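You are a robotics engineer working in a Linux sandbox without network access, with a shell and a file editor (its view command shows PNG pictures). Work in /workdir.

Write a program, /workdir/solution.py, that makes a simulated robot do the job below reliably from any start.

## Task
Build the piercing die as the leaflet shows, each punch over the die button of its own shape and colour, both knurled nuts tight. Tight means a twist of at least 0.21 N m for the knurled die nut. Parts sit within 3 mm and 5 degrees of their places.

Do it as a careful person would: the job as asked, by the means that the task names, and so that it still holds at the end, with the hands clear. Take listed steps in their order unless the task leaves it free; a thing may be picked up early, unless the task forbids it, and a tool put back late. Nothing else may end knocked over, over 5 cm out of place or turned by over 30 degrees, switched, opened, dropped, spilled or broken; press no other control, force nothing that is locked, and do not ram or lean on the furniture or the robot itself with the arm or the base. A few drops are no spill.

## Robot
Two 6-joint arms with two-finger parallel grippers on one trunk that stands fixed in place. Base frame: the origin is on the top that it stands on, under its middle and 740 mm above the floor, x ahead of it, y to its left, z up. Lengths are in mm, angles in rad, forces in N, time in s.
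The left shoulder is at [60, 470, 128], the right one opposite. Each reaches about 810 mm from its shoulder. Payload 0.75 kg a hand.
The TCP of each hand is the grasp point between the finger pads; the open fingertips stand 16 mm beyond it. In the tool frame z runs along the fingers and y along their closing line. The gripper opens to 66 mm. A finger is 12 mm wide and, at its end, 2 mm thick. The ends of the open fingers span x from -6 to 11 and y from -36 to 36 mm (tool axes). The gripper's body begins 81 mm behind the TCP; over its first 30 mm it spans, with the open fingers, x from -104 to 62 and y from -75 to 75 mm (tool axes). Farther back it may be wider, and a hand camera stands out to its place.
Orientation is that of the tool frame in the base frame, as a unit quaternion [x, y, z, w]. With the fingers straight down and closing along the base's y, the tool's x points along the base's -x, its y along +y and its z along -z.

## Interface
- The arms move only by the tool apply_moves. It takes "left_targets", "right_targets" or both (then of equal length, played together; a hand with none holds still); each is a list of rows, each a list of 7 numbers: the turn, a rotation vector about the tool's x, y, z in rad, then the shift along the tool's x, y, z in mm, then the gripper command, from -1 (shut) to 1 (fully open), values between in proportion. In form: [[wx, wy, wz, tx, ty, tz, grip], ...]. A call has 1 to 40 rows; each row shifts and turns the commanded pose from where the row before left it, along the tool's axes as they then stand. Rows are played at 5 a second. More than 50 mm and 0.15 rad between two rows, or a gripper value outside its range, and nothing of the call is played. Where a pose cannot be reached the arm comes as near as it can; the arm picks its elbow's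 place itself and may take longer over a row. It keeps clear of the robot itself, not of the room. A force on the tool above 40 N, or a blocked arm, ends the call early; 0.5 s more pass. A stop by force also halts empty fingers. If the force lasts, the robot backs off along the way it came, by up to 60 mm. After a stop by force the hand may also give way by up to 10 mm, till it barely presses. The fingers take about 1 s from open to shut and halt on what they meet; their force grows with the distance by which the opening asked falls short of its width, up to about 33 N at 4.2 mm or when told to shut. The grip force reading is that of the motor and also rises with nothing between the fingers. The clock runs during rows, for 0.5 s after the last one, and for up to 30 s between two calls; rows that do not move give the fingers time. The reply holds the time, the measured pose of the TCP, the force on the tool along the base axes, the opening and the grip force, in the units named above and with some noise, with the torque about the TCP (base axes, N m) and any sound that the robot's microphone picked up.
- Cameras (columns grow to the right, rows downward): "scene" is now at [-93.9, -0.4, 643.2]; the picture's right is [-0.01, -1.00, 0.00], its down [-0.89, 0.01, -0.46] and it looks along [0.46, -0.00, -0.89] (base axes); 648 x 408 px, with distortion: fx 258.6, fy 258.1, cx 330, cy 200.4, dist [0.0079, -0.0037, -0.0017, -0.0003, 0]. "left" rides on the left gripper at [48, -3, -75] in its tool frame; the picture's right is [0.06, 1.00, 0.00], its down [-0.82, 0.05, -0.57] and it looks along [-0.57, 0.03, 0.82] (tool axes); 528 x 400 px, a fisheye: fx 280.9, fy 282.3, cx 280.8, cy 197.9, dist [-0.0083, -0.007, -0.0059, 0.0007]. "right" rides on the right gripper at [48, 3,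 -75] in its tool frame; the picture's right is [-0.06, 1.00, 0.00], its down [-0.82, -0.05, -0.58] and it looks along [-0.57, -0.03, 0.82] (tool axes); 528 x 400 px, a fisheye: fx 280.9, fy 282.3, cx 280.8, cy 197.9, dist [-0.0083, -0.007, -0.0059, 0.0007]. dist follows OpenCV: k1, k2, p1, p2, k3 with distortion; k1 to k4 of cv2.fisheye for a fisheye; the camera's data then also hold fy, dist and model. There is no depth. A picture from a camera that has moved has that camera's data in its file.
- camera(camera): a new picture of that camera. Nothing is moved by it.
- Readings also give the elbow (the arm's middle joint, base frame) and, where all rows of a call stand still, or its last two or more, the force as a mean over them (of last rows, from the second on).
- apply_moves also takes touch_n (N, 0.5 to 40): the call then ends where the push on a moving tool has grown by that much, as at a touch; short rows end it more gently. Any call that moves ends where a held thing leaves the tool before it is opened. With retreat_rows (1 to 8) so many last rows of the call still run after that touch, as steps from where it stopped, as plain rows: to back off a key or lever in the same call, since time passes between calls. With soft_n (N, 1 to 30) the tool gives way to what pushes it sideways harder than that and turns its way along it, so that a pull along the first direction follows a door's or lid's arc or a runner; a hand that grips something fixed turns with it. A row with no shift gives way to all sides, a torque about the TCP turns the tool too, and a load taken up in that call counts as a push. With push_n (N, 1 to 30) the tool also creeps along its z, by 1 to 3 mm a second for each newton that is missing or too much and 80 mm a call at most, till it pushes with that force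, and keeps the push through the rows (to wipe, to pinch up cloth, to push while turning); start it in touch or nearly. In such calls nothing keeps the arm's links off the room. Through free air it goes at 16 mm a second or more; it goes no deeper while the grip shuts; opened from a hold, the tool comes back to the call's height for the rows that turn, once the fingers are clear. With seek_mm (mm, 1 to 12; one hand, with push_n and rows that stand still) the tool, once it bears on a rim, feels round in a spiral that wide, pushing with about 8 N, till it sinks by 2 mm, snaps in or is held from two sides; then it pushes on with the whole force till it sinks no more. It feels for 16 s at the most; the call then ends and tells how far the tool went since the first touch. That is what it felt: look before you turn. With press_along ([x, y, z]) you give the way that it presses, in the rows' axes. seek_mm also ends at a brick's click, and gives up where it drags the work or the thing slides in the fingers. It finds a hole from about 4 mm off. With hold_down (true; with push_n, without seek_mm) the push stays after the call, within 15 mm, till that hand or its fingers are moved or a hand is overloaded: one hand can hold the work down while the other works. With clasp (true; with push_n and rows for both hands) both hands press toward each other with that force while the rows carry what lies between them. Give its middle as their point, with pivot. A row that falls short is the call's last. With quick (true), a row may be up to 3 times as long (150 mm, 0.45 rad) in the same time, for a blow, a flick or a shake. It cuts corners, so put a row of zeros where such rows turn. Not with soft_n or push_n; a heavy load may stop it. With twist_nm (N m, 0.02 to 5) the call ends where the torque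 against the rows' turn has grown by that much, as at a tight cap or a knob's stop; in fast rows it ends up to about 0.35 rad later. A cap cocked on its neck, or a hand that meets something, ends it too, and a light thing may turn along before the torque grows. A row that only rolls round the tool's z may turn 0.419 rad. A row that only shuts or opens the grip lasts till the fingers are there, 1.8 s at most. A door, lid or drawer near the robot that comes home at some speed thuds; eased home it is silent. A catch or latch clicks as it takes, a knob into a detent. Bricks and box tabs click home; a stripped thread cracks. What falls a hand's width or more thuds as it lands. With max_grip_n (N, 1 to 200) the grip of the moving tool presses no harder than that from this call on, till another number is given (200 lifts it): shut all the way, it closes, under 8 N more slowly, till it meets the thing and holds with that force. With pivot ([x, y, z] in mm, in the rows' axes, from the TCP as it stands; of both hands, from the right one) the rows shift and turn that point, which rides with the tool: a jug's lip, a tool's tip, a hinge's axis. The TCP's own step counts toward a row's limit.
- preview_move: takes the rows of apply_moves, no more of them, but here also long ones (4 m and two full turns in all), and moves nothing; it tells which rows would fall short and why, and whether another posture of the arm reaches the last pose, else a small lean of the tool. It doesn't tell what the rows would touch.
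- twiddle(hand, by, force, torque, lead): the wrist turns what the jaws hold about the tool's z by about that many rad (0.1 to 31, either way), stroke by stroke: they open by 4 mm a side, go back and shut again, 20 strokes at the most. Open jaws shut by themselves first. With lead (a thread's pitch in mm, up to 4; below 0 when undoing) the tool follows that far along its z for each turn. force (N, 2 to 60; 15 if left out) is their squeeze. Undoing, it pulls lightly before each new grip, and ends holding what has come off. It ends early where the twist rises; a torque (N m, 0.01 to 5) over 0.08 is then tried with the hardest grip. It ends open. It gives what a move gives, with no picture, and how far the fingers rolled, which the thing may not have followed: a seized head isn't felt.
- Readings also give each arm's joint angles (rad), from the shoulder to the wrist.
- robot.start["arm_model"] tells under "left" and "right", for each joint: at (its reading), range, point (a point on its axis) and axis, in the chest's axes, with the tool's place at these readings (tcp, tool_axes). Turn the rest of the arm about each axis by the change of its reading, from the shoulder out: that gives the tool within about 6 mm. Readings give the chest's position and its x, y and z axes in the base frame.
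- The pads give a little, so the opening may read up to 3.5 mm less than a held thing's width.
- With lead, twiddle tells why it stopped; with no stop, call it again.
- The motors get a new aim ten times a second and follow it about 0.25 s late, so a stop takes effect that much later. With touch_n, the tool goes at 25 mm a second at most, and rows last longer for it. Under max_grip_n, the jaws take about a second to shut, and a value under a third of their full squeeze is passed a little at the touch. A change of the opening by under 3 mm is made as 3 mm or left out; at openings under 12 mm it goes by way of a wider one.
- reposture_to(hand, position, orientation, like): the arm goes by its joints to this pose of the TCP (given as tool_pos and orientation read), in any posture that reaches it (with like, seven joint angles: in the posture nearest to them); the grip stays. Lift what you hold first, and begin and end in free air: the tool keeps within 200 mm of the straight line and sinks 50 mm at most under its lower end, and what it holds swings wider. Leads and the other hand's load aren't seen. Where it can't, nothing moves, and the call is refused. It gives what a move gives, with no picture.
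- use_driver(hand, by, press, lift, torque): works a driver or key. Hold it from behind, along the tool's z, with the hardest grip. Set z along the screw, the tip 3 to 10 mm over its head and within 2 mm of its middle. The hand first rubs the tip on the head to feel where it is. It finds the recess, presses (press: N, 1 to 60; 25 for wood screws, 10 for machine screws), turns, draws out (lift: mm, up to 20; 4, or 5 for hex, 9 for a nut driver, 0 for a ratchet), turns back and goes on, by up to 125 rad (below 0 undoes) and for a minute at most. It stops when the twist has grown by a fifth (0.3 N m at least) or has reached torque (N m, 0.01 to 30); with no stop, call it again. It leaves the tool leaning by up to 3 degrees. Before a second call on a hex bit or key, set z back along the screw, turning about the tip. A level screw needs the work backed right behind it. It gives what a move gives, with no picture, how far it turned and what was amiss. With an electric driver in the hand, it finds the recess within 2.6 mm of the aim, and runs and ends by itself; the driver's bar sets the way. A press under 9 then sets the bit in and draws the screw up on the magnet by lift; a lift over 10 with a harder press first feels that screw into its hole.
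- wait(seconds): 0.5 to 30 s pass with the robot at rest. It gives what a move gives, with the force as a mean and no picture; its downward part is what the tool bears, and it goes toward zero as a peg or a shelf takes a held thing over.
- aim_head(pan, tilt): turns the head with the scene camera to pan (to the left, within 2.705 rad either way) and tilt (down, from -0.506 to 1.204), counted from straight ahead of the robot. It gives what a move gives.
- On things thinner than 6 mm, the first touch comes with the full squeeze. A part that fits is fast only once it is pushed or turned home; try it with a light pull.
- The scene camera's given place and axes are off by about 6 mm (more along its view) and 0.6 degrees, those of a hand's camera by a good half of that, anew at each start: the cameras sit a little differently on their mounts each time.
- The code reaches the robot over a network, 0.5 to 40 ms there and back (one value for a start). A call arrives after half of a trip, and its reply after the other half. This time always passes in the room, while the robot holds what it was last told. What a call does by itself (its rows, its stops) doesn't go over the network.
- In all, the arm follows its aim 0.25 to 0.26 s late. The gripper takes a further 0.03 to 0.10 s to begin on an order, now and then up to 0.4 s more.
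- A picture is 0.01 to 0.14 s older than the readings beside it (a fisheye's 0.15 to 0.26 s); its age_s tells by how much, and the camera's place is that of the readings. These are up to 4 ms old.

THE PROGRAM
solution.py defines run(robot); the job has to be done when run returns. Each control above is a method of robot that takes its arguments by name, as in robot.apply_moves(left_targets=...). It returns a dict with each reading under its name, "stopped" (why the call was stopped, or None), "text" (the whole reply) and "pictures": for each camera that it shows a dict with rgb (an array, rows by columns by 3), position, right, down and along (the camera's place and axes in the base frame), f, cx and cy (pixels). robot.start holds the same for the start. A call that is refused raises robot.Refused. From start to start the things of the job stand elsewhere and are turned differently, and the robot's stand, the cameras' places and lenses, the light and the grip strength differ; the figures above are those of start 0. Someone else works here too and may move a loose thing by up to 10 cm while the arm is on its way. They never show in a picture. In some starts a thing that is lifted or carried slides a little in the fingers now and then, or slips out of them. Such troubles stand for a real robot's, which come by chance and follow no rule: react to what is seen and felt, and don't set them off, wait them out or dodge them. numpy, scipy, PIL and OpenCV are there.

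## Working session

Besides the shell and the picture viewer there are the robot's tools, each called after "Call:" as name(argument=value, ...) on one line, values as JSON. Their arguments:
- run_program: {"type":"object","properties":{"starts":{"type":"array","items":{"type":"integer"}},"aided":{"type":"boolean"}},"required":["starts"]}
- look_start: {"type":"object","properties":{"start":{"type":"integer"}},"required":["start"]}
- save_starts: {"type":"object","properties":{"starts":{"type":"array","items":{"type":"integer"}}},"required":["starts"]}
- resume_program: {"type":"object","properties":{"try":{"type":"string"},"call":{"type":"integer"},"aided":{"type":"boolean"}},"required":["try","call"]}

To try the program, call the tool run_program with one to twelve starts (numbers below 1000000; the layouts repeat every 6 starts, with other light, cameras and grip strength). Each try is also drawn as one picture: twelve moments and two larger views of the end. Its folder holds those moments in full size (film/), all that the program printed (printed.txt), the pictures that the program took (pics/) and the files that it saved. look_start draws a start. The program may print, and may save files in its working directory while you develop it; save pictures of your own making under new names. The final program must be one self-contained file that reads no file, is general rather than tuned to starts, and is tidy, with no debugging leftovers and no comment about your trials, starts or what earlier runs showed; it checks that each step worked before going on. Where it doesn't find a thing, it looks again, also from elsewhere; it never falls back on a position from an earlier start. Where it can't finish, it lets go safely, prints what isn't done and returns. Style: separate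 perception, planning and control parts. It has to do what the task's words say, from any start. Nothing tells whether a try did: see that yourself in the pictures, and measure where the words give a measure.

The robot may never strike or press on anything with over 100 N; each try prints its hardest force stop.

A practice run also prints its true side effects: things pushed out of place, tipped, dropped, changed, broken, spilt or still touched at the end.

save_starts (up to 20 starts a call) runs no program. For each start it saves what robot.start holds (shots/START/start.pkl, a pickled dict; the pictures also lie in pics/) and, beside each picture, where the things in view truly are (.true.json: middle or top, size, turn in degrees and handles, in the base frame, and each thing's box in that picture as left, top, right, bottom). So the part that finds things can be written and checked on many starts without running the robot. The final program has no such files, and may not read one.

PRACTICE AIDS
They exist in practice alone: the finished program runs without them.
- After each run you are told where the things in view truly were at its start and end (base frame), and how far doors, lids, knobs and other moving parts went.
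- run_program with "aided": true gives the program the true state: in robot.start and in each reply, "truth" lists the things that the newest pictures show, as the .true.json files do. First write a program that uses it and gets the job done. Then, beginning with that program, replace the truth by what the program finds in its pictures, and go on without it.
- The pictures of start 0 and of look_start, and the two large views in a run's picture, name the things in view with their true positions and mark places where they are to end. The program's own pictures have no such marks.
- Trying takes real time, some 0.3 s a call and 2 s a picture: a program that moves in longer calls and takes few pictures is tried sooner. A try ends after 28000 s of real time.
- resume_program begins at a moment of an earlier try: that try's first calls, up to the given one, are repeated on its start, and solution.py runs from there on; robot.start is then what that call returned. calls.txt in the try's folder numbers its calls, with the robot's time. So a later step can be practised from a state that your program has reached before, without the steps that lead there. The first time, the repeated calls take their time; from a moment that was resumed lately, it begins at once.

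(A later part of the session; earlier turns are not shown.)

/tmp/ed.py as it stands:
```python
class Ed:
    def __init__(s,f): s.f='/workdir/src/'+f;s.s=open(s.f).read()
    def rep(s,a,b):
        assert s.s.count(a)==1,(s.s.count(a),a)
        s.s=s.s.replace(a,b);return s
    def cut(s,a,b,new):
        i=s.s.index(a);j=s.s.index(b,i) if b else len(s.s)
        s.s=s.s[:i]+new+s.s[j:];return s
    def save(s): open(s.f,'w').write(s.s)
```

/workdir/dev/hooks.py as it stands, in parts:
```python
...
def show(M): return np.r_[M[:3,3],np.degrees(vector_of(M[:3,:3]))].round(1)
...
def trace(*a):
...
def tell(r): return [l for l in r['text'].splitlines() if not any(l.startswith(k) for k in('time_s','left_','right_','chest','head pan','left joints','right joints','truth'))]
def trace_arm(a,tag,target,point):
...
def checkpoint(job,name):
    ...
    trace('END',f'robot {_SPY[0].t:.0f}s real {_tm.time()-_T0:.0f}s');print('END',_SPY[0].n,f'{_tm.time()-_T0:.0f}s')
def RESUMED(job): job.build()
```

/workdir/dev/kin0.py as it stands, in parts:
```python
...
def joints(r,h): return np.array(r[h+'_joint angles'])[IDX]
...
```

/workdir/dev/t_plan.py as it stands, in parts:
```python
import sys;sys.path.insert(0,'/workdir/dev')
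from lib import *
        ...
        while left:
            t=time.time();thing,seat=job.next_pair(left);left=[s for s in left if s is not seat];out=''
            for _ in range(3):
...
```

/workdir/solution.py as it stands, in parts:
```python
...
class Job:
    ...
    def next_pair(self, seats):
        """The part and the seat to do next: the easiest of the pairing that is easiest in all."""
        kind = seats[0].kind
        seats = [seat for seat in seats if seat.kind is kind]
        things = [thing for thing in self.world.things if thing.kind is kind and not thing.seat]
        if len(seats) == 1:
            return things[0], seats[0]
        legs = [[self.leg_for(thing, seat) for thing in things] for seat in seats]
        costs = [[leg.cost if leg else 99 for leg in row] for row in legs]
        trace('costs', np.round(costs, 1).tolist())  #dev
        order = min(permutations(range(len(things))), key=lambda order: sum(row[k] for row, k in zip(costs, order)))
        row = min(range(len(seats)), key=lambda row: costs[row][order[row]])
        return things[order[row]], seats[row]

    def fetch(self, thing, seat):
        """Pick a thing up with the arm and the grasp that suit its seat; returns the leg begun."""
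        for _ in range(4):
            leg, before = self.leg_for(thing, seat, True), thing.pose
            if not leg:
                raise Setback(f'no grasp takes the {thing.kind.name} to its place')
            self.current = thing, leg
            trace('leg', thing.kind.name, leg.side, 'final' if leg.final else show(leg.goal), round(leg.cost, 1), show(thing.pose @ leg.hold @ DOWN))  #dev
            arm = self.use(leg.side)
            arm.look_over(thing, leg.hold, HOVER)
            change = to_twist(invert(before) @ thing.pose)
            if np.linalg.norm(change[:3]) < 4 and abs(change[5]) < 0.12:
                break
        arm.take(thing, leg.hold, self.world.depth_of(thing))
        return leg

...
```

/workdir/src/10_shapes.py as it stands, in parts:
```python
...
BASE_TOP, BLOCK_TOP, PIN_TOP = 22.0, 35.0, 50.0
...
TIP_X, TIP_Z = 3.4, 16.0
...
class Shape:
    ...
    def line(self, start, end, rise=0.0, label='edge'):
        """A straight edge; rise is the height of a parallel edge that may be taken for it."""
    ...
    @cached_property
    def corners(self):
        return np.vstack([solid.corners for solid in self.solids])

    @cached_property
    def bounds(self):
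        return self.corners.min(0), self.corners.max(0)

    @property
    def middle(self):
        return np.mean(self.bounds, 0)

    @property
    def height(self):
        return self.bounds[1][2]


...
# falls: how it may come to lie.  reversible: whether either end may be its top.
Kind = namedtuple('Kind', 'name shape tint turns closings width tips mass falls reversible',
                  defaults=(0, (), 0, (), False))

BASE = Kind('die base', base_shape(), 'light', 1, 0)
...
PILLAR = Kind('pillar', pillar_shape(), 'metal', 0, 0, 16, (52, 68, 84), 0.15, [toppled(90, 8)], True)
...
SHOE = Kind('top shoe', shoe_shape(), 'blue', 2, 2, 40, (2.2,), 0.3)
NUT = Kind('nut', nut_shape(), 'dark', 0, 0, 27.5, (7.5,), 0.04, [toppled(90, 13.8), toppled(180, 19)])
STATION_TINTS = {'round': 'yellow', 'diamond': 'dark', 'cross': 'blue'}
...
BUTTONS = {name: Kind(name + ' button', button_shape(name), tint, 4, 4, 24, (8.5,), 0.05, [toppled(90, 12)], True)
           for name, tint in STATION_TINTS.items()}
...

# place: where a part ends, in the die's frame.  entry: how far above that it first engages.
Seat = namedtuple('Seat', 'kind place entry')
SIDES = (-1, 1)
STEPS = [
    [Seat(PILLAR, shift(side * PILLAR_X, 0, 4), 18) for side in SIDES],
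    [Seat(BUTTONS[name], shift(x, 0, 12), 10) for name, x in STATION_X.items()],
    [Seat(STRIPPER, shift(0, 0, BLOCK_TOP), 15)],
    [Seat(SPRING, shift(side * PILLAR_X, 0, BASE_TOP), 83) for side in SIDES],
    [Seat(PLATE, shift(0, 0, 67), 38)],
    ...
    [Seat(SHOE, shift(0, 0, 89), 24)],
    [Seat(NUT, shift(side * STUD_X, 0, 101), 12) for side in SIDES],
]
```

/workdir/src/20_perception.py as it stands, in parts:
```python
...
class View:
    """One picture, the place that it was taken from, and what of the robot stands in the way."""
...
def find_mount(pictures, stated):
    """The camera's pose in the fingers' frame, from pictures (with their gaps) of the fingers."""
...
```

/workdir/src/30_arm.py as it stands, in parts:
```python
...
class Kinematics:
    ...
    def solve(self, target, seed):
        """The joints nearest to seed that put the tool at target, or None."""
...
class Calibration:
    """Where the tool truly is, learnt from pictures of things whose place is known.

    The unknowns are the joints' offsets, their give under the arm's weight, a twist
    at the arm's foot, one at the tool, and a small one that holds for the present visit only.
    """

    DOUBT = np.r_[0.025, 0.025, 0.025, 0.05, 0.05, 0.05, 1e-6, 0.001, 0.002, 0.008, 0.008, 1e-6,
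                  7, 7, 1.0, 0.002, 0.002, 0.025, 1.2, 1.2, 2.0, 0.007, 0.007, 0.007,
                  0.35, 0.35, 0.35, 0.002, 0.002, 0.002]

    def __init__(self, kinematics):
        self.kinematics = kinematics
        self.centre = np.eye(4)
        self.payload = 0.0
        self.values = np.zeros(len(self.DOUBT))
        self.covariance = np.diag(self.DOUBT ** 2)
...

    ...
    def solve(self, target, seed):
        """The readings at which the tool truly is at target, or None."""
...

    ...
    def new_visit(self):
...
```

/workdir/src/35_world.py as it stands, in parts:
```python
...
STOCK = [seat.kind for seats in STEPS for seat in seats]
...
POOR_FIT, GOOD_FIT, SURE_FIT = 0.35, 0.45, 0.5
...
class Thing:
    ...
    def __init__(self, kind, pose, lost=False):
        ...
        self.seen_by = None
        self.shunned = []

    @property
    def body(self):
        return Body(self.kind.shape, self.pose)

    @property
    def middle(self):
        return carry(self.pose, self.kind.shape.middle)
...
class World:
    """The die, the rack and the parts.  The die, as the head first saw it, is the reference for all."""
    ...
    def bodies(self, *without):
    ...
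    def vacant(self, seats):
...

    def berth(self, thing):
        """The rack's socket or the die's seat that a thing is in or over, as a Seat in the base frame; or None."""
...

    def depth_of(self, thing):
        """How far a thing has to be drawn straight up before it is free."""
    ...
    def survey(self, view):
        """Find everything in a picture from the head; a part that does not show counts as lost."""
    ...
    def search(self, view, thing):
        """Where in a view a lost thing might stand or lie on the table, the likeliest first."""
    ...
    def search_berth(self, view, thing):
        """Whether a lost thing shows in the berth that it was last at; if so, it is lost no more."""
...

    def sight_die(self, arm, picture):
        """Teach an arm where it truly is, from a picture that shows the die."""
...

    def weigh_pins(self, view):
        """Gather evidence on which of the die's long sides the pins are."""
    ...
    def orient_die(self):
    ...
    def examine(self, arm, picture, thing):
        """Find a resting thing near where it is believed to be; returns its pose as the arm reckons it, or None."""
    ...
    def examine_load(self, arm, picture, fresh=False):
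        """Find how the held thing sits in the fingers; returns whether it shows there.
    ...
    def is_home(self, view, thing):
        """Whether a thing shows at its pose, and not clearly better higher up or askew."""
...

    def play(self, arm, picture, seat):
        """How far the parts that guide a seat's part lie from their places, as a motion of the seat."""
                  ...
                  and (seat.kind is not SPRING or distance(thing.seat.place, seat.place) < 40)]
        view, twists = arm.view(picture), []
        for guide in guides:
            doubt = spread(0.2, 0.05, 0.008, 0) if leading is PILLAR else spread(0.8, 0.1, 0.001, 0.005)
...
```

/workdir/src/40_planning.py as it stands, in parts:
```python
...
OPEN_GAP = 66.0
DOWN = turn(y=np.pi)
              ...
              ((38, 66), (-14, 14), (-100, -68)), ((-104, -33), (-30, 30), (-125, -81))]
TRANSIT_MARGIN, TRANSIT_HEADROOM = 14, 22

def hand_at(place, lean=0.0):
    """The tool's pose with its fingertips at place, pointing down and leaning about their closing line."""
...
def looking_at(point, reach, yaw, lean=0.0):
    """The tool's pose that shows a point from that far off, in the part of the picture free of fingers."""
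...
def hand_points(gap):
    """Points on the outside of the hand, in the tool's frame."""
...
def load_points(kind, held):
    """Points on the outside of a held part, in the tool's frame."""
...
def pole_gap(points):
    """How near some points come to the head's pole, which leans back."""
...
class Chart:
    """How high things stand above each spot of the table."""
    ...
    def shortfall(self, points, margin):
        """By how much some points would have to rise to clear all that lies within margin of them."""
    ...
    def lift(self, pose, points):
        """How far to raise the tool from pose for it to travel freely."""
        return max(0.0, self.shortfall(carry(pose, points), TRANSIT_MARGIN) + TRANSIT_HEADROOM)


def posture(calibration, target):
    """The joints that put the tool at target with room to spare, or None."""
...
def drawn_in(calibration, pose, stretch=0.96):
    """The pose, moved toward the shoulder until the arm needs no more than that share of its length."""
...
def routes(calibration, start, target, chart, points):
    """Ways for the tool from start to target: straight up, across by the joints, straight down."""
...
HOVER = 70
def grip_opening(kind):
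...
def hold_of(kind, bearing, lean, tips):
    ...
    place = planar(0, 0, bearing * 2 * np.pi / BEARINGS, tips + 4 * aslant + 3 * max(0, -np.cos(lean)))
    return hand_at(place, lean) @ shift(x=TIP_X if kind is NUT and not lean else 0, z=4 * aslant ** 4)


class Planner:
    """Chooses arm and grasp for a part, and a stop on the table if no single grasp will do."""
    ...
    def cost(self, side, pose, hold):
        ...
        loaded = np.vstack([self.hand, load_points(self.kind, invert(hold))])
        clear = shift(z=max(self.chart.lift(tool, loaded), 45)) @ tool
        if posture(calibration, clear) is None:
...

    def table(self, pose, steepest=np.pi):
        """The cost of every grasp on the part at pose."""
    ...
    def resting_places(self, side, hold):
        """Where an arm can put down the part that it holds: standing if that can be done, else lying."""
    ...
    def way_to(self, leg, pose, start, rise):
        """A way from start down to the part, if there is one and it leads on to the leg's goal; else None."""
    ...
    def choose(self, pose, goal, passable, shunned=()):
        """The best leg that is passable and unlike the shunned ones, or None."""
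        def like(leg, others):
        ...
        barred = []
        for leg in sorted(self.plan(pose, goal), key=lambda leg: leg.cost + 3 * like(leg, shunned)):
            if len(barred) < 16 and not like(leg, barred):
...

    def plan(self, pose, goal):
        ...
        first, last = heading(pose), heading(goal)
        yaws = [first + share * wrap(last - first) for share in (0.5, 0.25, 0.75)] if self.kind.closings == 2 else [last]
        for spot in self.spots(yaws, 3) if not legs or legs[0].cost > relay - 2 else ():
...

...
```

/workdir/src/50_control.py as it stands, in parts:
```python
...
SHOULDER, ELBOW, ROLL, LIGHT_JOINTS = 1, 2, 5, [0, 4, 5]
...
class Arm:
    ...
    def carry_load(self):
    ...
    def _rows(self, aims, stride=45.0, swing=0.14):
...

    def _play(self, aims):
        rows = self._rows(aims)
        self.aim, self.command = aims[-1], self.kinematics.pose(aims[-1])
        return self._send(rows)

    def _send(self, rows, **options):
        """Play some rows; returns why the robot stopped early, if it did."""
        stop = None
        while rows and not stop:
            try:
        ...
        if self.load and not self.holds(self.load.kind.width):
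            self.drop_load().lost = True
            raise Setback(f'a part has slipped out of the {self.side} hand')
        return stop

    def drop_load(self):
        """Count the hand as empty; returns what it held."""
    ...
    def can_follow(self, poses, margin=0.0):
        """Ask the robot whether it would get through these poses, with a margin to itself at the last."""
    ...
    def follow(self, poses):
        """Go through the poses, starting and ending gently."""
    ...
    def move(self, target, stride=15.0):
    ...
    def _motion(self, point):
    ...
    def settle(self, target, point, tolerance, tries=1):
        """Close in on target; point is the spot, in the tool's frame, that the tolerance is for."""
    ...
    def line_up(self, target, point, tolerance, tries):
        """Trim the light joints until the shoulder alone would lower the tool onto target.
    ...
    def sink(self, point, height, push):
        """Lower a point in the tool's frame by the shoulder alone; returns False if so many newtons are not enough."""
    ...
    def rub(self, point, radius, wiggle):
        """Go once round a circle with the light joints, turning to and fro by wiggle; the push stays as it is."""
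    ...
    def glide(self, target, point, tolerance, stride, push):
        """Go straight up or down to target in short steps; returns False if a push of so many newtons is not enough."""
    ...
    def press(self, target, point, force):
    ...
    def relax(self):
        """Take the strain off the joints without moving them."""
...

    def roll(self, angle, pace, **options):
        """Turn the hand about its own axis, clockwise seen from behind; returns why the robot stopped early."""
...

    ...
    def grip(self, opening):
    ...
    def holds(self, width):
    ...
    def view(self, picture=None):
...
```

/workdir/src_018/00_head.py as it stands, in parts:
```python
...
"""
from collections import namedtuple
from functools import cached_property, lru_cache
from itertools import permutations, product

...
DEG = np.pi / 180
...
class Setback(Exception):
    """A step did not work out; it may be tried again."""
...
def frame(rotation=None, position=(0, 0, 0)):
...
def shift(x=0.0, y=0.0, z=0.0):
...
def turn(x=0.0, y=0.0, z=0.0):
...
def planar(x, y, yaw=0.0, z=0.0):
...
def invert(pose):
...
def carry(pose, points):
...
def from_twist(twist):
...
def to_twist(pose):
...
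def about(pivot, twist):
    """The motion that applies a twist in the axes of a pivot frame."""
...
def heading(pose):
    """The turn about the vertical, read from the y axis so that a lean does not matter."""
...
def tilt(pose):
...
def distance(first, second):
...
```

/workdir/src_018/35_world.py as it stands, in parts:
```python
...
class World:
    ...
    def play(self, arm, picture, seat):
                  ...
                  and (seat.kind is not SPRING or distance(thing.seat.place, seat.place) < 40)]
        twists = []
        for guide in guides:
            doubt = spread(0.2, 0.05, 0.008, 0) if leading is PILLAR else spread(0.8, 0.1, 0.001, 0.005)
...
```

View /workdir/runs/018_start3/film/11_1598s.png

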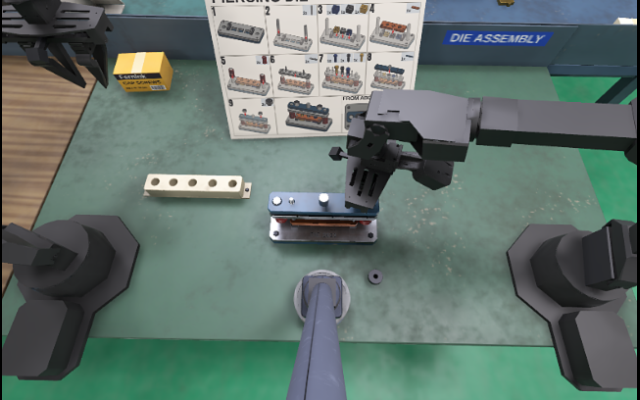

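```bash
cd /workdir && cat > /tmp/e1.py <<'EOF'
import sys;sys.path.insert(0,'/workdir/dev')
from ed import Ed
Ed('00_head.py').rep("from collections import namedtuple\n","from collections import Counter, namedtuple\nfrom contextlib import suppress\n").save()
e=Ed('10_shapes.py')
e.rep("27.5, (7.5,), 0.04","27.5, (4,), 0.04")
e.rep("""entry: how far above that it first engages.
Seat = namedtuple('Seat', 'kind place entry')""","""entry: how far above that it first engages.
# release: how far above that it is let go, to be pressed or screwed home.
Seat = namedtuple('Seat', 'kind place entry release', defaults=(0,))""")
e.rep("shift(x, 0, 12), 10) for","shift(x, 0, 12), 10, 4) for").rep("0, 101), 12) for","0, 101), 12, 9) for").save()

e=Ed('35_world.py')
e.rep('''    def berth(self, thing):''','''    def loose(self, kind):
        return [thing for thing in self.things if thing.kind is kind and not thing.seat]

    def slack_nuts(self):
        return [thing for thing in self.things if thing.kind is NUT and thing.seat and not thing.tight]

    def undone(self):
        unfitted = [f'fitting the {seat.kind.name}' for seats in STEPS for seat in self.vacant(seats)]
        return unfitted + ['tightening the nut'] * (STOCK.count(NUT) - sum(thing.tight for thing in self.things))

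    def has_entered(self, thing, seat):
        """Whether a thing is so far into a seat that it need not be taken up again."""
        x, y, z = (thing.pose - self.die @ seat.place)[:3, 3]
        return thing.upright and np.hypot(x, y) < 4 and z < seat.release + 3

    def berth(self, thing):''')
e.rep('''        self.shunned = []

''','''        self.shunned = []

    def lose(self, why):
        """Count the thing as lost; returns the setback to raise."""
        self.lost, self.seat, self.seen_by = True, None, None
        return Setback(f'the {self.kind.name} {why}')

''')
e.rep('''    def sight_die(self, arm, picture):''','''    def recognise(self, view, thing):
        """Whether a lost thing shows clearly in a close view; if so, it is lost no more."""
        if not self.search_berth(view, thing):
            for find in self.search(view, thing)[:1]:
                if find.quality > SURE_FIT and find.merit > 0.2 and distance(find.pose, view.pose) < 330:
                    thing.pose, thing.lost = find.pose, False
        return not thing.lost

    def sight_die(self, arm, picture):''')
e.save()

e=Ed('40_planning.py')
e.rep("TRANSIT_MARGIN, TRANSIT_HEADROOM = 14, 22","TRANSIT_MARGIN, TRANSIT_HEADROOM, TRANSIT_FLOOR = 14, 22, 55")
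e.rep('''        """How far to raise the tool from pose for it to travel freely."""
        return max(0.0, self.shortfall(carry(pose, points), TRANSIT_MARGIN) + TRANSIT_HEADROOM)''','''        """How far to raise the tool from pose for it to travel freely, also over parts that have been moved."""
        points = carry(pose, points)
        return max(0.0, self.shortfall(points, TRANSIT_MARGIN) + TRANSIT_HEADROOM, TRANSIT_FLOOR - points[:, 2].min())''')
e.rep("shift(x=TIP_X if kind is NUT and not lean else 0, z=4 * aslant ** 4)","shift(z=4 * aslant ** 4)")
e.rep("leg.cost + 3 * like(leg, shunned))","leg.cost + 0.75 * like(leg, shunned) ** 2)")
e.rep("max(self.chart.lift(tool, loaded), 45)","self.chart.lift(tool, loaded)")
e.save()

e=Ed('50_control.py')
e.rep('''    def _play(self, aims):
        rows = self._rows(aims)
        self.aim, self.command = aims[-1], self.kinematics.pose(aims[-1])
        return self._send(rows)

    def _send(self, rows, **options):
        """Play some rows; returns why the robot stopped early, if it did."""
        stop = None
''','''    def _play(self, aims, **options):
        """Send the joints through some aims; returns why the robot stopped early, if it did."""
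        rows, stop = self._rows(aims), None
        self.aim, self.command = aims[-1], self.kinematics.pose(aims[-1])
''')
e.rep('''            self.drop_load().lost = True
            raise Setback(f'a part has slipped out of the {self.side} hand')
''','''            raise self.drop_load().lose('has slipped out of the fingers')
''')
e.cut("    def roll(self, angle, pace","    @property\n    def twist",'''    def roll(self, angle, point, **options):
        """Turn the hand clockwise, seen from behind, round a point in its frame; the push stays as it is.

        Returns why the robot stopped early, if it did.
        """
        angles, centring = np.linspace(0, angle, int(abs(angle) / 0.135) + 2)[1:], LIGHT_JOINTS[:2]
        orbit = np.array([carry(self.pose @ turn(z=part), point) for part in angles]) - carry(self.pose, point)
        swings = np.zeros((len(angles), 6))
        swings[:, centring] = np.linalg.solve(self._motion(point)[:2, centring], -orbit[:, :2].T).T
        swings[:, ROLL] = self.kinematics.sense * angles
        return self._play(self.aim + swings, **options)

    def roll_room(self, sense):
        """How far the hand can roll clockwise (sense 1) or back (-1), with a margin to the robot itself."""
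        inward = -self.pose[:3, 3] * (1, 1, 0)
        start, points, poses = shift(*(8 * inward / np.linalg.norm(inward))) @ self.pose, hand_points(round(self.gap)), []
        for angle in np.arange(0.15, 2.5 - sense * self.kinematics.sense * self.joints[ROLL], 0.15):
            if pole_gap(carry(start @ turn(z=sense * angle), points)) < 8:
                break
            poses.append(start @ turn(z=sense * angle))
        while poses and not self.can_follow(poses):
            del poses[-2:]
        return 0.15 * len(poses)

''')
e.save()
EOF
python3 /tmp/e1.py
cat > src/55_skills.py <<'EOF'

TIPS = (TIP_X, 0, TIP_Z)
PAD_OVERHANG = 1.2
RUBS = (1.5, 2.5, 3.5, 4.5)
# The twist is read from the motor, so it includes the wrist's own friction.
FIRM_TWIST = 0.45
# Where each arm first looks at the die from: sideways offset, distance, yaw and lean of the hand.
FIRST_LOOKS = ((0, 210, -45, 0), (0, 170, 0, 0), (30, 170, -90, 0), (40, 170, -90, -15),
               (0, 170, -135, 0), (0, 170, -45, 15), (-20, 165, -90, 0))


class Worker(Arm):
    """An arm that finds its way over the table, and takes and fits parts."""

    def __init__(self, robot, side):
        super().__init__(robot, side)
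        self.sign = 1 if side == 'left' else -1
        self.world = self.hold = None
        self.parked = False

    # ------------------------------------------------------------ getting about

    def outline(self, swing=0.0):
        """Points on the hand and its load, which may swing so far about the closing line."""
        points = [hand_points(round(self.gap))]
        for angle in {-swing, 0, swing} if self.load else ():
            points.append(load_points(self.load.kind, about(shift(*TIPS), (0, 0, 0, 0, angle, 0)) @ self.held))
        return np.vstack(points)

    def reach(self, target):
        """Go to target over all that is in the way; returns False, without moving, if there is no way."""
        chart = Chart(self.world.bodies(self.load))
        for swing in (0.5, 0.25, 0.0) if self.load else (0.0,):
            for route in islice(routes(self.calibration, self.pose, target, chart, self.outline(swing)), 8):
                if self.can_follow(route):
                    self.parked = False
                    self.calibration.new_visit()
                    self.follow(route)
                    return True
        return False

    def travel(self, target):
        if not self.reach(target):
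            raise Setback(f'the {self.side} arm finds no way')

    def park(self):
        if not self.parked:
            self.travel(planar(300, 380 * self.sign, 0, 260) @ DOWN)
            self.parked = True

    def withdraw(self):
        start = self.pose
        self.move(shift(z=8) @ start, 4)
        self.move(drawn_in(self.calibration, shift(z=40) @ start, 0.985))

    # ------------------------------------------------------------------ looking

    def peer_at(self, point, reach, yaw, lean=0):
        """Bring the camera to look at a point; yaw and lean are in degrees.  Returns whether it could."""
        target = drawn_in(self.calibration, looking_at(point, reach, self.sign * yaw * DEG, lean * DEG))
        points = carry(target, self.outline())
        target = shift(z=max(0, Chart(self.world.bodies()).shortfall(points, TRANSIT_MARGIN) + 12)) @ target
        return posture(self.calibration, target) is not None and pole_gap(points) > 15 and self.reach(target)

    def get_bearings(self):
        """Learn how the camera sits on the hand and how the arm errs, by looking at the die from all round."""
        world, sights = self.world, 0
        self.calibration = Calibration(self.kinematics, world.die)
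        for aside, reach, yaw, lean in FIRST_LOOKS:
            if self.peer_at(carry(world.die, (0, 0, BASE_TOP)) + (0, aside * self.sign, 0), reach, yaw, lean):
                if not sights:
                    self.measure_mount()
                picture = self.picture()
                if world.sight_die(self, picture):
                    sights += 1
                    world.weigh_pins(self.view(picture))
        if sights < 3:
            raise Setback(f'the {self.side} camera does not find the die')
        world.orient_die()

    def measure_mount(self):
        pictures = []
        for opening in (40, 20, OPEN_GAP):
            self.grip(opening)
            pictures.append((self.picture(), self.gap))
        self.mount = find_mount(pictures, self.mount)

    def look_round(self):
        """A new view, with the arm's bearings renewed if the die is in it."""
        picture = self.picture()
        self.world.sight_die(self, picture)
        return self.view(picture)

    def look_at(self, thing):
        pose = self.world.examine(self, self.picture(), thing)
        if pose is None:
            raise thing.lose('is not where it was')
        return pose

    def look_over(self, thing, hold, height):
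        """Hover above a grasp and look at the thing."""
        target = drawn_in(self.calibration, shift(z=height) @ thing.pose @ hold, 0.975)
        if distance(self.pose, target) < 60 and np.linalg.norm(to_twist(invert(self.pose) @ target)[3:]) < 0.15:
            self.move(target)
        else:
            self.travel(target)
        self.grip(grip_opening(thing.kind))
        return self.look_at(thing)

    # ------------------------------------------------------- taking and leaving

    @property
    def foot(self):
        """The middle of the load's underside, in the tool's frame."""
        return self.held[:3, 3]

    def bearing(self, pose):
        """The tool's pose that brings the load to pose."""
        return pose @ invert(self.held)

    def planner(self):
        return Planner({self.side: self.calibration}, self.load.kind, self.world.bodies(self.load), self.world.table_top)

    def close_on(self, thing):
        self.relax()
        self.grip(0)
        trace('gap', self.gap)  #dev
        if not self.holds(thing.kind.width):
            self.grip(grip_opening(thing.kind))
            raise thing.lose('is not between the fingers')

    def take(self, thing, hold):
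        """Close on a thing that has just been looked at, and lift it clear."""
        kind = thing.kind
        grasp = self.look_over(thing, hold, 24) @ hold
        self.settle(shift(z=24) @ grasp, TIPS, (1.2, 1.2, 4, 0.03, 0.03, 0.03), 2)
        self.move(shift(z=3) @ grasp, 6)
        grasp = self.look_at(thing) @ hold
        self.settle(grasp, TIPS, (0.8, 0.8, 0.8, 0.02, 0.02, 0.015), 4)
        trace_arm(self, 'grasp', grasp, TIPS)  #dev
        strayed = to_twist(shift(*np.negative(TIPS)) @ invert(self.pose) @ grasp @ shift(*TIPS))
        self.close_on(thing)
        self.load, self.hold, self.calibration.payload = thing, hold, kind.mass
        self.held = about(shift(*TIPS), strayed * (1, 0, 1, 0, 1, not kind.closings)) @ invert(hold)
        self.carry_load()
        self.world.examine_load(self, self.picture(), fresh=True)
        self.draw_out(15)

    def draw_out(self, more):
        """Draw the load straight up until it is free, and so much more."""
        start, depth = self.pose, self.world.depth_of(self.load)
        if depth > 2 and not self.glide(shift(z=depth + 3) @ start, self.foot, (0.5, 0.5, 1.5, 0.012, 0.012, 0.012), 7, 24):
            raise Setback(f'the {self.load.kind.name} does not come out')
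        self.move(shift(z=depth + more) @ start)

    def let_go(self):
        """Open the fingers a little, if they are closed on something."""
        self.relax()
        self.drop_load()
        if self.gap > self.opening + 3:
            self.grip(self.gap + 12.5)

    def set_down(self, goal):
        """Put the load on the table."""
        thing = self.load
        self.travel(self.bearing(shift(z=25) @ goal))
        self.world.examine_load(self, self.picture())
        self.move(self.bearing(shift(z=5) @ goal), 6)
        self.settle(self.bearing(shift(z=4) @ goal), self.foot, (2, 2, 2, 0.008, 0.008, 0.03), 3)
        self.glide(self.bearing(shift(z=-2.5) @ goal), self.foot, (2, 2, 1, 0.01, 0.01, 0.03), 2.5, 2)
        trace_arm(self, 'set down', self.bearing(goal), self.foot)  #dev
        self.let_go()
        thing.pose, thing.seen_by = goal, None
        self.withdraw()

    def get_clear(self):
        """After a setback: leave the load on a free spot, or else on whatever is under it, and back away."""
        with suppress(Setback):
            if self.load:
                self.draw_out(10)
                for place in self.planner().resting_places(self.side, invert(self.held)):
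                    with suppress(Setback):
                        if self.load:
                            self.set_down(place)
        with suppress(Setback):
            if self.load:
                lowest = carry(self.load.pose, self.load.kind.shape.corners)[:, 2].min()
                self.glide(shift(z=-lowest) @ self.pose, self.foot, (2, 2, 1, 0.02, 0.02, 0.03), 6, 2)
        if self.load:
            self.load.lose('was left')
        with suppress(Setback):
            self.let_go()
        with suppress(Setback):
            if not self.parked:
                self.withdraw()

    # ------------------------------------------------------------------ fitting

    def grasp_serves(self, seat, goal):
        """Whether the load can still be fitted as it now sits in the fingers."""
        slid = to_twist(self.hold @ self.held)
        if np.linalg.norm(slid[:3]) < 3 and np.linalg.norm(slid[3:]) < 4 * DEG:
            return True
        if seat.kind is NUT and tilt(self.bearing(goal) @ DOWN) > 8 * DEG:
            return False
        return np.isfinite(self.planner().cost(self.side, shift(z=seat.release + 1.5) @ goal, invert(self.held)))

    def take_aim(self, seat, goal):
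        """Look at the die and the load; returns the goal, moved along with the parts that guide it."""
        picture = self.picture()
        self.world.examine_load(self, picture)
        if not self.grasp_serves(seat, goal):
            raise Setback(f'the {seat.kind.name} has slid too far in the fingers')
        self.world.sight_die(self, picture)
        return self.world.play(self.view(picture), seat) @ goal

    def approach(self, seat, goal):
        """Carry the load to some way above its seat; returns the goal as seen from there."""
        above = shift(z=seat.entry + 22) @ goal
        if not seat.kind.long:
            self.travel(self.bearing(above))
            return self.take_aim(seat, goal)
        across = self.world.die[:3, 1] * np.sign(self.world.die[0, 1])
        self.travel(self.bearing(shift(*(45 * across)) @ above))
        aim = self.take_aim(seat, goal)
        self.move(self.bearing(shift(*(45 * across)) @ above))
        self.move(self.bearing(shift(z=seat.entry + 22) @ aim))
        return aim

    def poise(self, seat, goal, aim):
        """Hold the load level, a little above its seat; returns the goal as seen from there."""
        lean = 0.012 if seat.kind.long else 0.02
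        for _ in range(4):
            target = self.bearing(shift(z=seat.entry + 7) @ aim)
            self.move(target, 6)
            self.settle(target, self.foot, (1.5, 1.5, 2.5, lean / 2, lean / 2, 0.015), 3)
            aim = self.take_aim(seat, goal)
            off = to_twist(invert(shift(z=seat.entry + 7) @ aim) @ self.load.pose)
            if np.abs(off / (3, 3, 3.5, lean, lean, 0.04)).max() < 1:
                break
        return aim

    def land(self, seat, aim):
        """Bring the load down on the mouth of its seat with a light push; returns whether it went in."""
        rim, long = shift(z=seat.entry) @ aim, seat.kind.long
        tolerance = (0.35, 0.35, 0.5, *[0.015 if long else 0.025] * 2, 0.004 if long else 0.012)
        self.line_up(self.bearing(rim), self.foot, tolerance, 3)
        self.sink(self.foot, rim[2, 3] + 3.2, 4)
        self.line_up(self.bearing(rim), self.foot, tolerance, 16)
        trace_arm(self, 'lined', self.bearing(rim), self.foot)  #dev
        return self.sink_in(seat, aim)

    def sink_in(self, seat, aim):
        rim = aim[2, 3] + seat.entry
        self.sink(self.foot, rim - 4.2, 5)
        trace_arm(self, 'sunk', self.bearing(shift(z=seat.entry) @ aim), self.foot)  #dev
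        return self.height(self.foot) < rim - (1.8 if seat.kind is NUT else 2.8)

    def feel_for(self, seat, aim, radii):
        """Rub the load round on the mouth of its seat; returns whether it went in."""
        wiggle = (0.003 if seat.kind.long else 0.025) * bool(seat.kind.turns)
        for radius in radii:
            self.rub(self.foot, radius, radius * wiggle)
            trace('rubbed', radius)  #dev
            if self.sink_in(seat, aim):
                return True
        return False

    def lower(self, seat, aim):
        """Guide the load down its seat as far as it goes; returns whether it is seen to be far enough."""
        found = np.clip(to_twist(invert(aim) @ self.load.pose), -1.5, 1.5)
        goal = shift(z=seat.release or -2) @ aim @ from_twist(found * (0.5, 0.5, 0, 0, 0, 0.5))
        self.glide(self.bearing(goal), self.foot, (0.6, 0.6, 1, 0.012, 0.012, 0.005 if seat.kind.long else 0.012), 6, 8)
        trace_arm(self, 'down', self.bearing(aim), self.foot)  #dev
        self.relax()
        picture = self.picture()
        self.world.examine_load(self, picture)
        self.world.sight_die(self, picture)
        trace('HOME?', show(invert(aim) @ self.load.pose))  #dev
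        return (self.load.pose - aim)[2, 3] < seat.release + 4 and tilt(self.load.pose) < 6 * DEG

    def catch_thread(self):
        """Give a nut on its stud a part turn; less of one if it sits askew in the fingers and would wobble."""
        self.roll(min(self.roll_room(1), 0.05 / max(tilt(self.held @ DOWN), 0.03)), self.foot)
        trace_nut(self, 'caught')  #dev
        return True

    def insert(self, seat, goal):
        """Put the load into its seat, looking anew after each miss, and let go; returns where it went."""
        aim = self.approach(seat, goal)
        for attempt in range(5):
            aim = self.poise(seat, goal, aim)
            radii = () if seat.kind is PILLAR and attempt < 2 else RUBS[:2 + attempt // 2]
            if self.land(seat, aim) or self.feel_for(seat, aim, radii):
                if self.catch_thread() if seat.kind is NUT else self.lower(seat, aim):
                    self.let_go()
                    return aim
            trace('MISS', attempt)  #dev
            self.draw_out(6)
        raise Setback(f'the {seat.kind.name} does not go in')

    def press_home(self, goal):
        """Press a button down with both fingertips, one on each side of its hole; returns whether it is home."""
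        axes = frame(self.pose[:3, :3])
        corner = np.add(TIPS, (np.clip(-60 * axes[2, 0], -4, 4), 0, PAD_OVERHANG))
        on_top = shift(*carry(goal, (0, 0, 20))) @ axes @ shift(*-corner)
        home = carry(on_top, corner)[2]
        self.move(shift(z=15) @ on_top, 5)
        self.grip(17.5)
        self.line_up(shift(z=5) @ on_top, corner, (0.7, 0.7, 1, 0.05, 0.05, 0.05), 6)
        self.sink(corner, home, 5)
        for force in (10, 16, 21, 25, 29, 33):
            self.press(on_top, corner, force)
            trace_arm(self, f'home {force}', on_top, corner)  #dev
            proud = self.height(corner) - home
            if proud < (0.4 if force < 29 else 1.5):
                break
        self.relax()
        return proud < 2.2

    def wrench(self):
        """Turn on in small steps; returns whether the twist gets to be that of a tight nut."""
        for _ in range(12):
            self.roll(0.02, TIPS)
            trace_nut(self, 'wrench')  #dev
            if self.twist > FIRM_TWIST:
                return self.holds(NUT.width)
        return False

    def tighten(self, nut):
        """Run a nut down its stud, stroke by stroke, until it stands firm."""
        home = self.world.play(self.look_round(), nut.seat) @ self.world.die @ nut.seat.place

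        def round_nut(rise=0.0):
            return hand_at(planar(*home[:2, 3], heading(self.pose), home[2, 3] + 10 + rise))

        self.grip(grip_opening(NUT))
        self.settle(round_nut(24), TIPS, (1.2, 1.2, 4, 0.02, 0.02, 1), 2)
        self.move(round_nut(2), 6)
        back = self.roll_room(-1)
        stroke = back + self.roll_room(1)
        trace('stroke', back, stroke)  #dev
        for _ in range(int(min(90 / (stroke + 0.1), 60))):
            self.roll(-back, TIPS)
            self.settle(round_nut(), TIPS, (0.7, 0.7, 1.2, 0.02, 0.02, 1), 3)
            trace_arm(self, 'round nut', round_nut(), TIPS)  #dev
            self.close_on(nut)
            self.sink(TIPS, self.height(TIPS) - 2, 3)
            trace_nut(self, 'gripped')  #dev
            begun = self.joints[ROLL]
            resisted = self.roll(stroke, TIPS, twist_nm=0.25) or self.twist > 0.25
            trace_nut(self, 'turned', True)  #dev
            firm = resisted and self.wrench()
            if not self.holds(NUT.width):
                raise Setback('the fingers have slipped off the nut')
            back = abs(self.joints[ROLL] - begun)
            self.let_go()
            if firm:
                nut.pose = home
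                return self.withdraw()
        raise Setback('the nut does not get tight')
EOF
cat > src/60_job.py <<'EOF'

# ====================================================================== job

TRIES = 7
HEAD_TILT = 1.1


class Job:
    """The order of the work, and what to do when a step goes wrong."""

    def __init__(self, robot):
        self.robot = robot
        self.arms = {side: Worker(robot, side) for side in ('left', 'right')}
        self.world = World([arm.kinematics.shoulder for arm in self.arms.values()])
        for arm in self.arms.values():
            arm.world = self.world

    def use(self, side):
        """Get all but one arm out of the way; returns that one."""
        for arm in self.arms.values():
            if arm.side != side:
                arm.park()
        return self.arms.get(side)

    def scene(self):
        self.use(None)
        return View(self.robot.camera(camera='scene')['pictures']['scene'])

    def prepare(self):
        """Find everything with the head and let each arm get its bearings; failing that, look from elsewhere."""
        for pan in (0, 0.3, -0.3):
            if pan:
                self.robot.aim_head(pan=pan, tilt=HEAD_TILT)
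            try:
                self.world.survey(self.scene())
                for side in self.arms:
                    self.use(side).get_bearings()
                return
            except Setback as setback:
                print(f'Setback: {setback}.')
        raise Setback('the die cannot be found')

    def places_to_look(self, thing):
        """Where a lost thing was last, then where the head suspects it, then all over the table."""
        berth = self.world.berth(thing)
        yield carry(berth.place, thing.kind.shape.middle) if berth else thing.middle * (1, 1, 0)
        for find in self.world.search(self.scene(), thing)[:3]:
            yield carry(find.pose, thing.kind.shape.middle)
        yield from product((60, 200, 340), (-300, -150, 0, 150, 300), [0])

    def find(self, thing):
        for point in self.places_to_look(thing):
            arms = sorted(self.arms.values(), key=lambda arm: abs(np.linalg.norm(arm.kinematics.shoulder - point) - 380))
            arm = next((arm for arm, yaw in product(arms, (-45, 0, -90, -135, 45))
                        if self.use(arm.side).peer_at(point, 210, yaw)), None)
            if arm and self.world.recognise(arm.look_round(), thing):
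                return
        raise Setback(f'the {thing.kind.name} is nowhere to be seen')

    def planner(self, thing):
        calibrations = {side: arm.calibration for side, arm in self.arms.items()}
        return Planner(calibrations, thing.kind, self.world.bodies(thing), self.world.table_top)

    def leg_for(self, thing, seat, ask_robot=False):
        """The best first leg from where a thing is to a seat, or None."""
        planner, release = self.planner(thing), shift(z=seat.release)

        def passable(leg):
            way = planner.way_to(leg, thing.pose, self.arms[leg.side].pose, seat.entry + 22 if leg.final else 25)
            return way and (not ask_robot or self.use(leg.side).can_follow(way, 7))

        leg = planner.choose(thing.pose, release @ self.world.die @ seat.place, passable, thing.shunned)
        return leg._replace(goal=invert(release) @ leg.goal) if leg and leg.final else leg

    def cost(self, thing, seat):
        if self.world.has_entered(thing, seat):
            return -99
        leg = self.leg_for(thing, seat)
        return leg.cost if leg else 99

    def next_pair(self, seats):
        """The part and the seat to do next: the easiest of the pairing that is easiest in all."""
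        things = self.world.loose(seats[0].kind)
        seats = [seat for seat in seats if seat.kind is seats[0].kind]
        for thing in things:
            if thing.lost:
                self.find(thing)
        if len(seats) == 1:
            return things[0], seats[0]
        costs = [[self.cost(thing, seat) for thing in things] for seat in seats]
        trace('costs', np.round(costs, 1).tolist())  #dev
        order = min(permutations(range(len(things))), key=lambda order: sum(row[k] for row, k in zip(costs, order)))
        row = min(range(len(seats)), key=lambda row: costs[row][order[row]])
        return things[order[row]], seats[row]

    def choose_end(self, thing, seat):
        """Of a fallen part whose ends are alike, count the handier one as its top."""
        if thing.kind.reversible and not thing.upright:
            first, cost = thing.pose, self.cost(thing, seat)
            thing.pose = about(frame(position=thing.middle), (0, 0, 0, 0, 0, np.pi)) @ first
            if self.cost(thing, seat) > cost:
                thing.pose = first

    def fetch(self, thing, seat):
        """Pick a thing up with the arm and the grasp that suit its seat; returns the leg begun."""
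        self.choose_end(thing, seat)
        for _ in range(4):
            leg, middle, before = self.leg_for(thing, seat, True), thing.middle, thing.pose
            if not leg:
                raise thing.lose('cannot be taken to its place from where it seems to be')
            trace('leg', thing.kind.name, leg.side, 'final' if leg.final else show(leg.goal), round(leg.cost, 1), show(thing.pose @ leg.hold @ DOWN))  #dev
            arm = self.use(leg.side)
            arm.look_over(thing, leg.hold, HOVER)
            if np.linalg.norm(thing.middle - middle) < 4 and abs(heading(thing.pose @ invert(before))) < 0.12:
                break
        thing.shunned.append(leg)
        arm.take(thing, leg.hold)
        return leg

    def bring(self, thing, seat):
        """Carry a thing into its seat, by way of the table if need be; returns the arm that let go of it."""
        for _ in range(4):
            leg = self.fetch(thing, seat)
            arm = self.arms[leg.side]
            if leg.final:
                thing.pose = arm.insert(seat, leg.goal)
                return arm
            arm.set_down(leg.goal)
        raise Setback(f'the {thing.kind.name} gets no nearer to its place')

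    def hand_over(self, thing, seat):
        """Bring the handiest arm over a thing that is in its seat; returns that arm."""
        planner, place = self.planner(thing), shift(z=seat.release) @ self.world.die @ seat.place
        costs = planner.table(place, 0)
        for side, *grasp in sorted(costs, key=costs.get)[:12]:
            if self.use(side).reach(shift(z=30) @ place @ planner.holds[tuple(grasp)]):
                return self.arms[side]
        raise Setback(f'no arm gets to the {thing.kind.name}')

    def fit(self, thing, seat):
        if self.world.has_entered(thing, seat):
            arm, thing.pose = self.hand_over(thing, seat), shift(z=-(thing.pose - seat.place)[2, 3]) @ thing.pose
            arm.look_round()
        else:
            arm = self.bring(thing, seat)
        pressed = thing.kind in BUTTONS.values() and arm.press_home(thing.pose)
        arm.withdraw()
        if not (pressed or thing.kind is NUT or not seat.release and self.world.is_home(arm.look_round(), thing)):
            raise thing.lose('is not home')
        thing.seat = seat

    def tighten(self, nut):
        arm = self.hand_over(nut, nut.seat)
        arm.tighten(nut)
        nut.tight = self.world.is_home(arm.look_round(), nut)
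        if not nut.tight:
            raise Setback('the nut is stiff but not down')

    def advance(self):
        world = self.world
        checkpoint(self, world.undone()[0] if not world.slack_nuts() else 'tighten')  #dev
        if world.slack_nuts():
            self.tighten(world.slack_nuts()[0])
        else:
            self.fit(*self.next_pair(next(world.vacant(seats) for seats in STEPS if world.vacant(seats))))

    def build(self):
        """Work through the leaflet's steps; each gets several tries."""
        setbacks = Counter()
        while self.world.undone():
            stage = len(self.world.undone())
            try:
                self.advance()
            except Setback as setback:
                trace('SETBACK', setback)  #dev
                setbacks[stage] += 1
                if setbacks[stage] == TRIES:
                    raise
                print(f'Setback: {setback}.')
                self.get_clear()

    def get_clear(self):
        for arm in self.arms.values():
            if not arm.parked:
                arm.get_clear()

    def finish(self):
        for arm in self.arms.values():
            with suppress(Setback):
                arm.park()
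        undone = self.world.undone()
        print('Not done: ' + ', '.join(undone) + '.' if undone else 'The die is built and both nuts are tight.')


def run(robot):
    job = Job(robot)
    try:
        job.prepare()
        job.build()
    except Setback as setback:
        print(f'Giving up: {setback}.')
        job.get_clear()
    job.finish()
EOF
cat > /tmp/e2.py <<'EOF'
import sys;sys.path.insert(0,'/workdir/dev')
from ed import Ed
Ed('00_head.py').rep("import permutations, product","import islice, permutations, product").save()
Ed('30_arm.py').rep('''    def __init__(self, kinematics):
        self.kinematics = kinematics
        self.centre = np.eye(4)
''','''    def __init__(self, kinematics, centre=np.eye(4)):
        self.kinematics, self.centre = kinematics, centre
''').save()
Ed('35_world.py').rep("def play(self, arm, picture, seat):","def play(self, view, seat):").rep("        view, twists = arm.view(picture), []\n","        twists = []\n").save()
Ed('10_shapes.py').rep('''Kind = namedtuple('Kind', 'name shape tint turns closings width tips mass falls reversible',
                  defaults=(0, (), 0, (), False))
''','''class Kind(namedtuple('Kind', 'name shape tint turns closings width tips mass falls reversible',
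                      defaults=(0, (), 0, (), False))):
    @property
    def long(self):
        return self.closings == 2

''').save()
Ed('40_planning.py').rep("if self.kind.closings == 2 else","if self.kind.long else").save()
Ed('55_skills.py').rep('''        with suppress(Setback):
            if not self.parked:
                self.withdraw()
''','''        with suppress(Setback):
            self.withdraw()
''').save()
Ed('60_job.py').rep("thing.kind in BUTTONS.values() and","seat.release and seat.kind is not NUT and").save()
EOF
python3 /tmp/e2.py
cat >> dev/hooks.py <<'EOF'
def trace_nut(a,tag,truth=False):
    if _SPY[0] is None: return
    t=''
    if truth and _SPY[0].truth is not None:
        a.picture();p=carry(a.pose,TIPS);t=[(t['centre'],t['foot_top_z'],t['yaw'],t['tilt']) for t in _SPY[0].truth or () if 'nut' in t['name'] and abs(t['centre'][1]-p[1])<30]
    trace(tag,carry(a.pose,TIPS).round(1),'roll',a.joints[5].round(2),'lag',round((a.aim-a.joints)[5]*1e3),'twist',round(a.twist,2),'F',np.round(a.reply[a.side+'_force']).astype(int),a.gap,[l for l in tell(a.reply) if 'stops so far' not in l] or '',t)
EOF
sed -i 's/^def RESUMED(job): job.build()/def RESUMED(job): job.build();job.finish()/' dev/hooks.py
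sed -i 's/job.next_pair(left)/job.next_pair(left)/' dev/t_plan.py
timeout 500 python3 dev/t_plan.py 0,3
```

```text
start 0 [140.36  48.51  -0.     0.     0.    89.92]
  pillar    7s | r 0.3 at [  69. -300.] yaw 90->75 lean 0 route 26
  pillar    3s | r 4.1 at [  68. -260.] yaw -120->75 lean 20 route 45
  round but 0s | r 0.4 at [ 134. -204.] yaw 37->90 lean 0 route 25
  diamond b 0s | r 1.1 at [208. -89.] yaw -25->90 lean 0 route 24
  cross but 0s | r 1.6 at [ 173. -303.] yaw 89->90 lean 10 route 27
  stripper  0s | r 0.7 at [ 288. -172.] yaw 91->90 lean 10 route 22
  spring    4s | l 0.4 at [280. 130.] yaw -60->-75 lean 0 route 16
  spring    1s | l 1.0 at [338.  40.] yaw -60->-75 lean 10 route 17
  punch pla 0s | l 0.0 at [199. 307.] yaw -90->-90 lean 0 route 21
  round pun 1s | r 1.0 at [  67. -179.] yaw 105->90 lean 10 route 19
  diamond p 1s | r 0.8 at [  68. -140.] yaw 90->90 lean 10 route 26
  cross pun 1s | r 2.7 at [  75. -202.] yaw 90->90 lean 20 route 24
  top shoe  0s | l 0.0 at [ 57. 221.] yaw -119->-90 lean 0 route 19
  nut       1s | l 0.0 at [286. 263.] yaw -45->-75 lean 0 route 22
  nut       0s | l 0.3 at [268. 206.] yaw -45->-0 lean 0 route 17
start 3 [158.63   8.26   0.     0.    -0.   -90.43]
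  pillar    7s | l 0.0 at [232. 326.] yaw -76->-75 lean 0 route 17
  pillar    4s | l 1.5 at [232. 364.] yaw -31->-75 lean 10 route 24
  round but 0s | l 0.5 at [ 58. 169.] yaw -3->-90 lean 0 route 27
  diamond b 0s | l 0.0 at [171. 218.] yaw -25->-90 lean 0 route 22
  cross but 0s | l 0.7 at [185. 278.] yaw -176->-90 lean 0 route 26
  stripper  0s | l 0.0 at [-21. 270.] yaw -89->-90 lean 0 route 30
  spring    2s | l 0.4 at [104. 175.] yaw -75->-75 lean 0 route 14
  spring    1s | l 2.7 at [71. 87.] yaw -75->-75 lean 20 route 21
  punch pla 0s | r 0.2 at [ 143. -273.] yaw 91->90 lean 0 route 26
  round pun 0s | l 0.0 at [231. 244.] yaw -61->-75 lean 0 route 20
  diamond p 0s | l 0.1 at [230. 201.] yaw -76->-75 lean 0 route 14
  cross pun 1s | l 0.8 at [231. 286.] yaw -76->-75 lean 10 route 22
  top shoe  0s | r 0.2 at [ 274. -203.] yaw 103->90 lean 0 route 20
  nut       3s | r 0.0 at [  60. -256.] yaw 90->75 lean 0 route 19
  nut       2s | r 5.2 at [ 43. -92.] yaw -105->-135 lean 0 route 25
```

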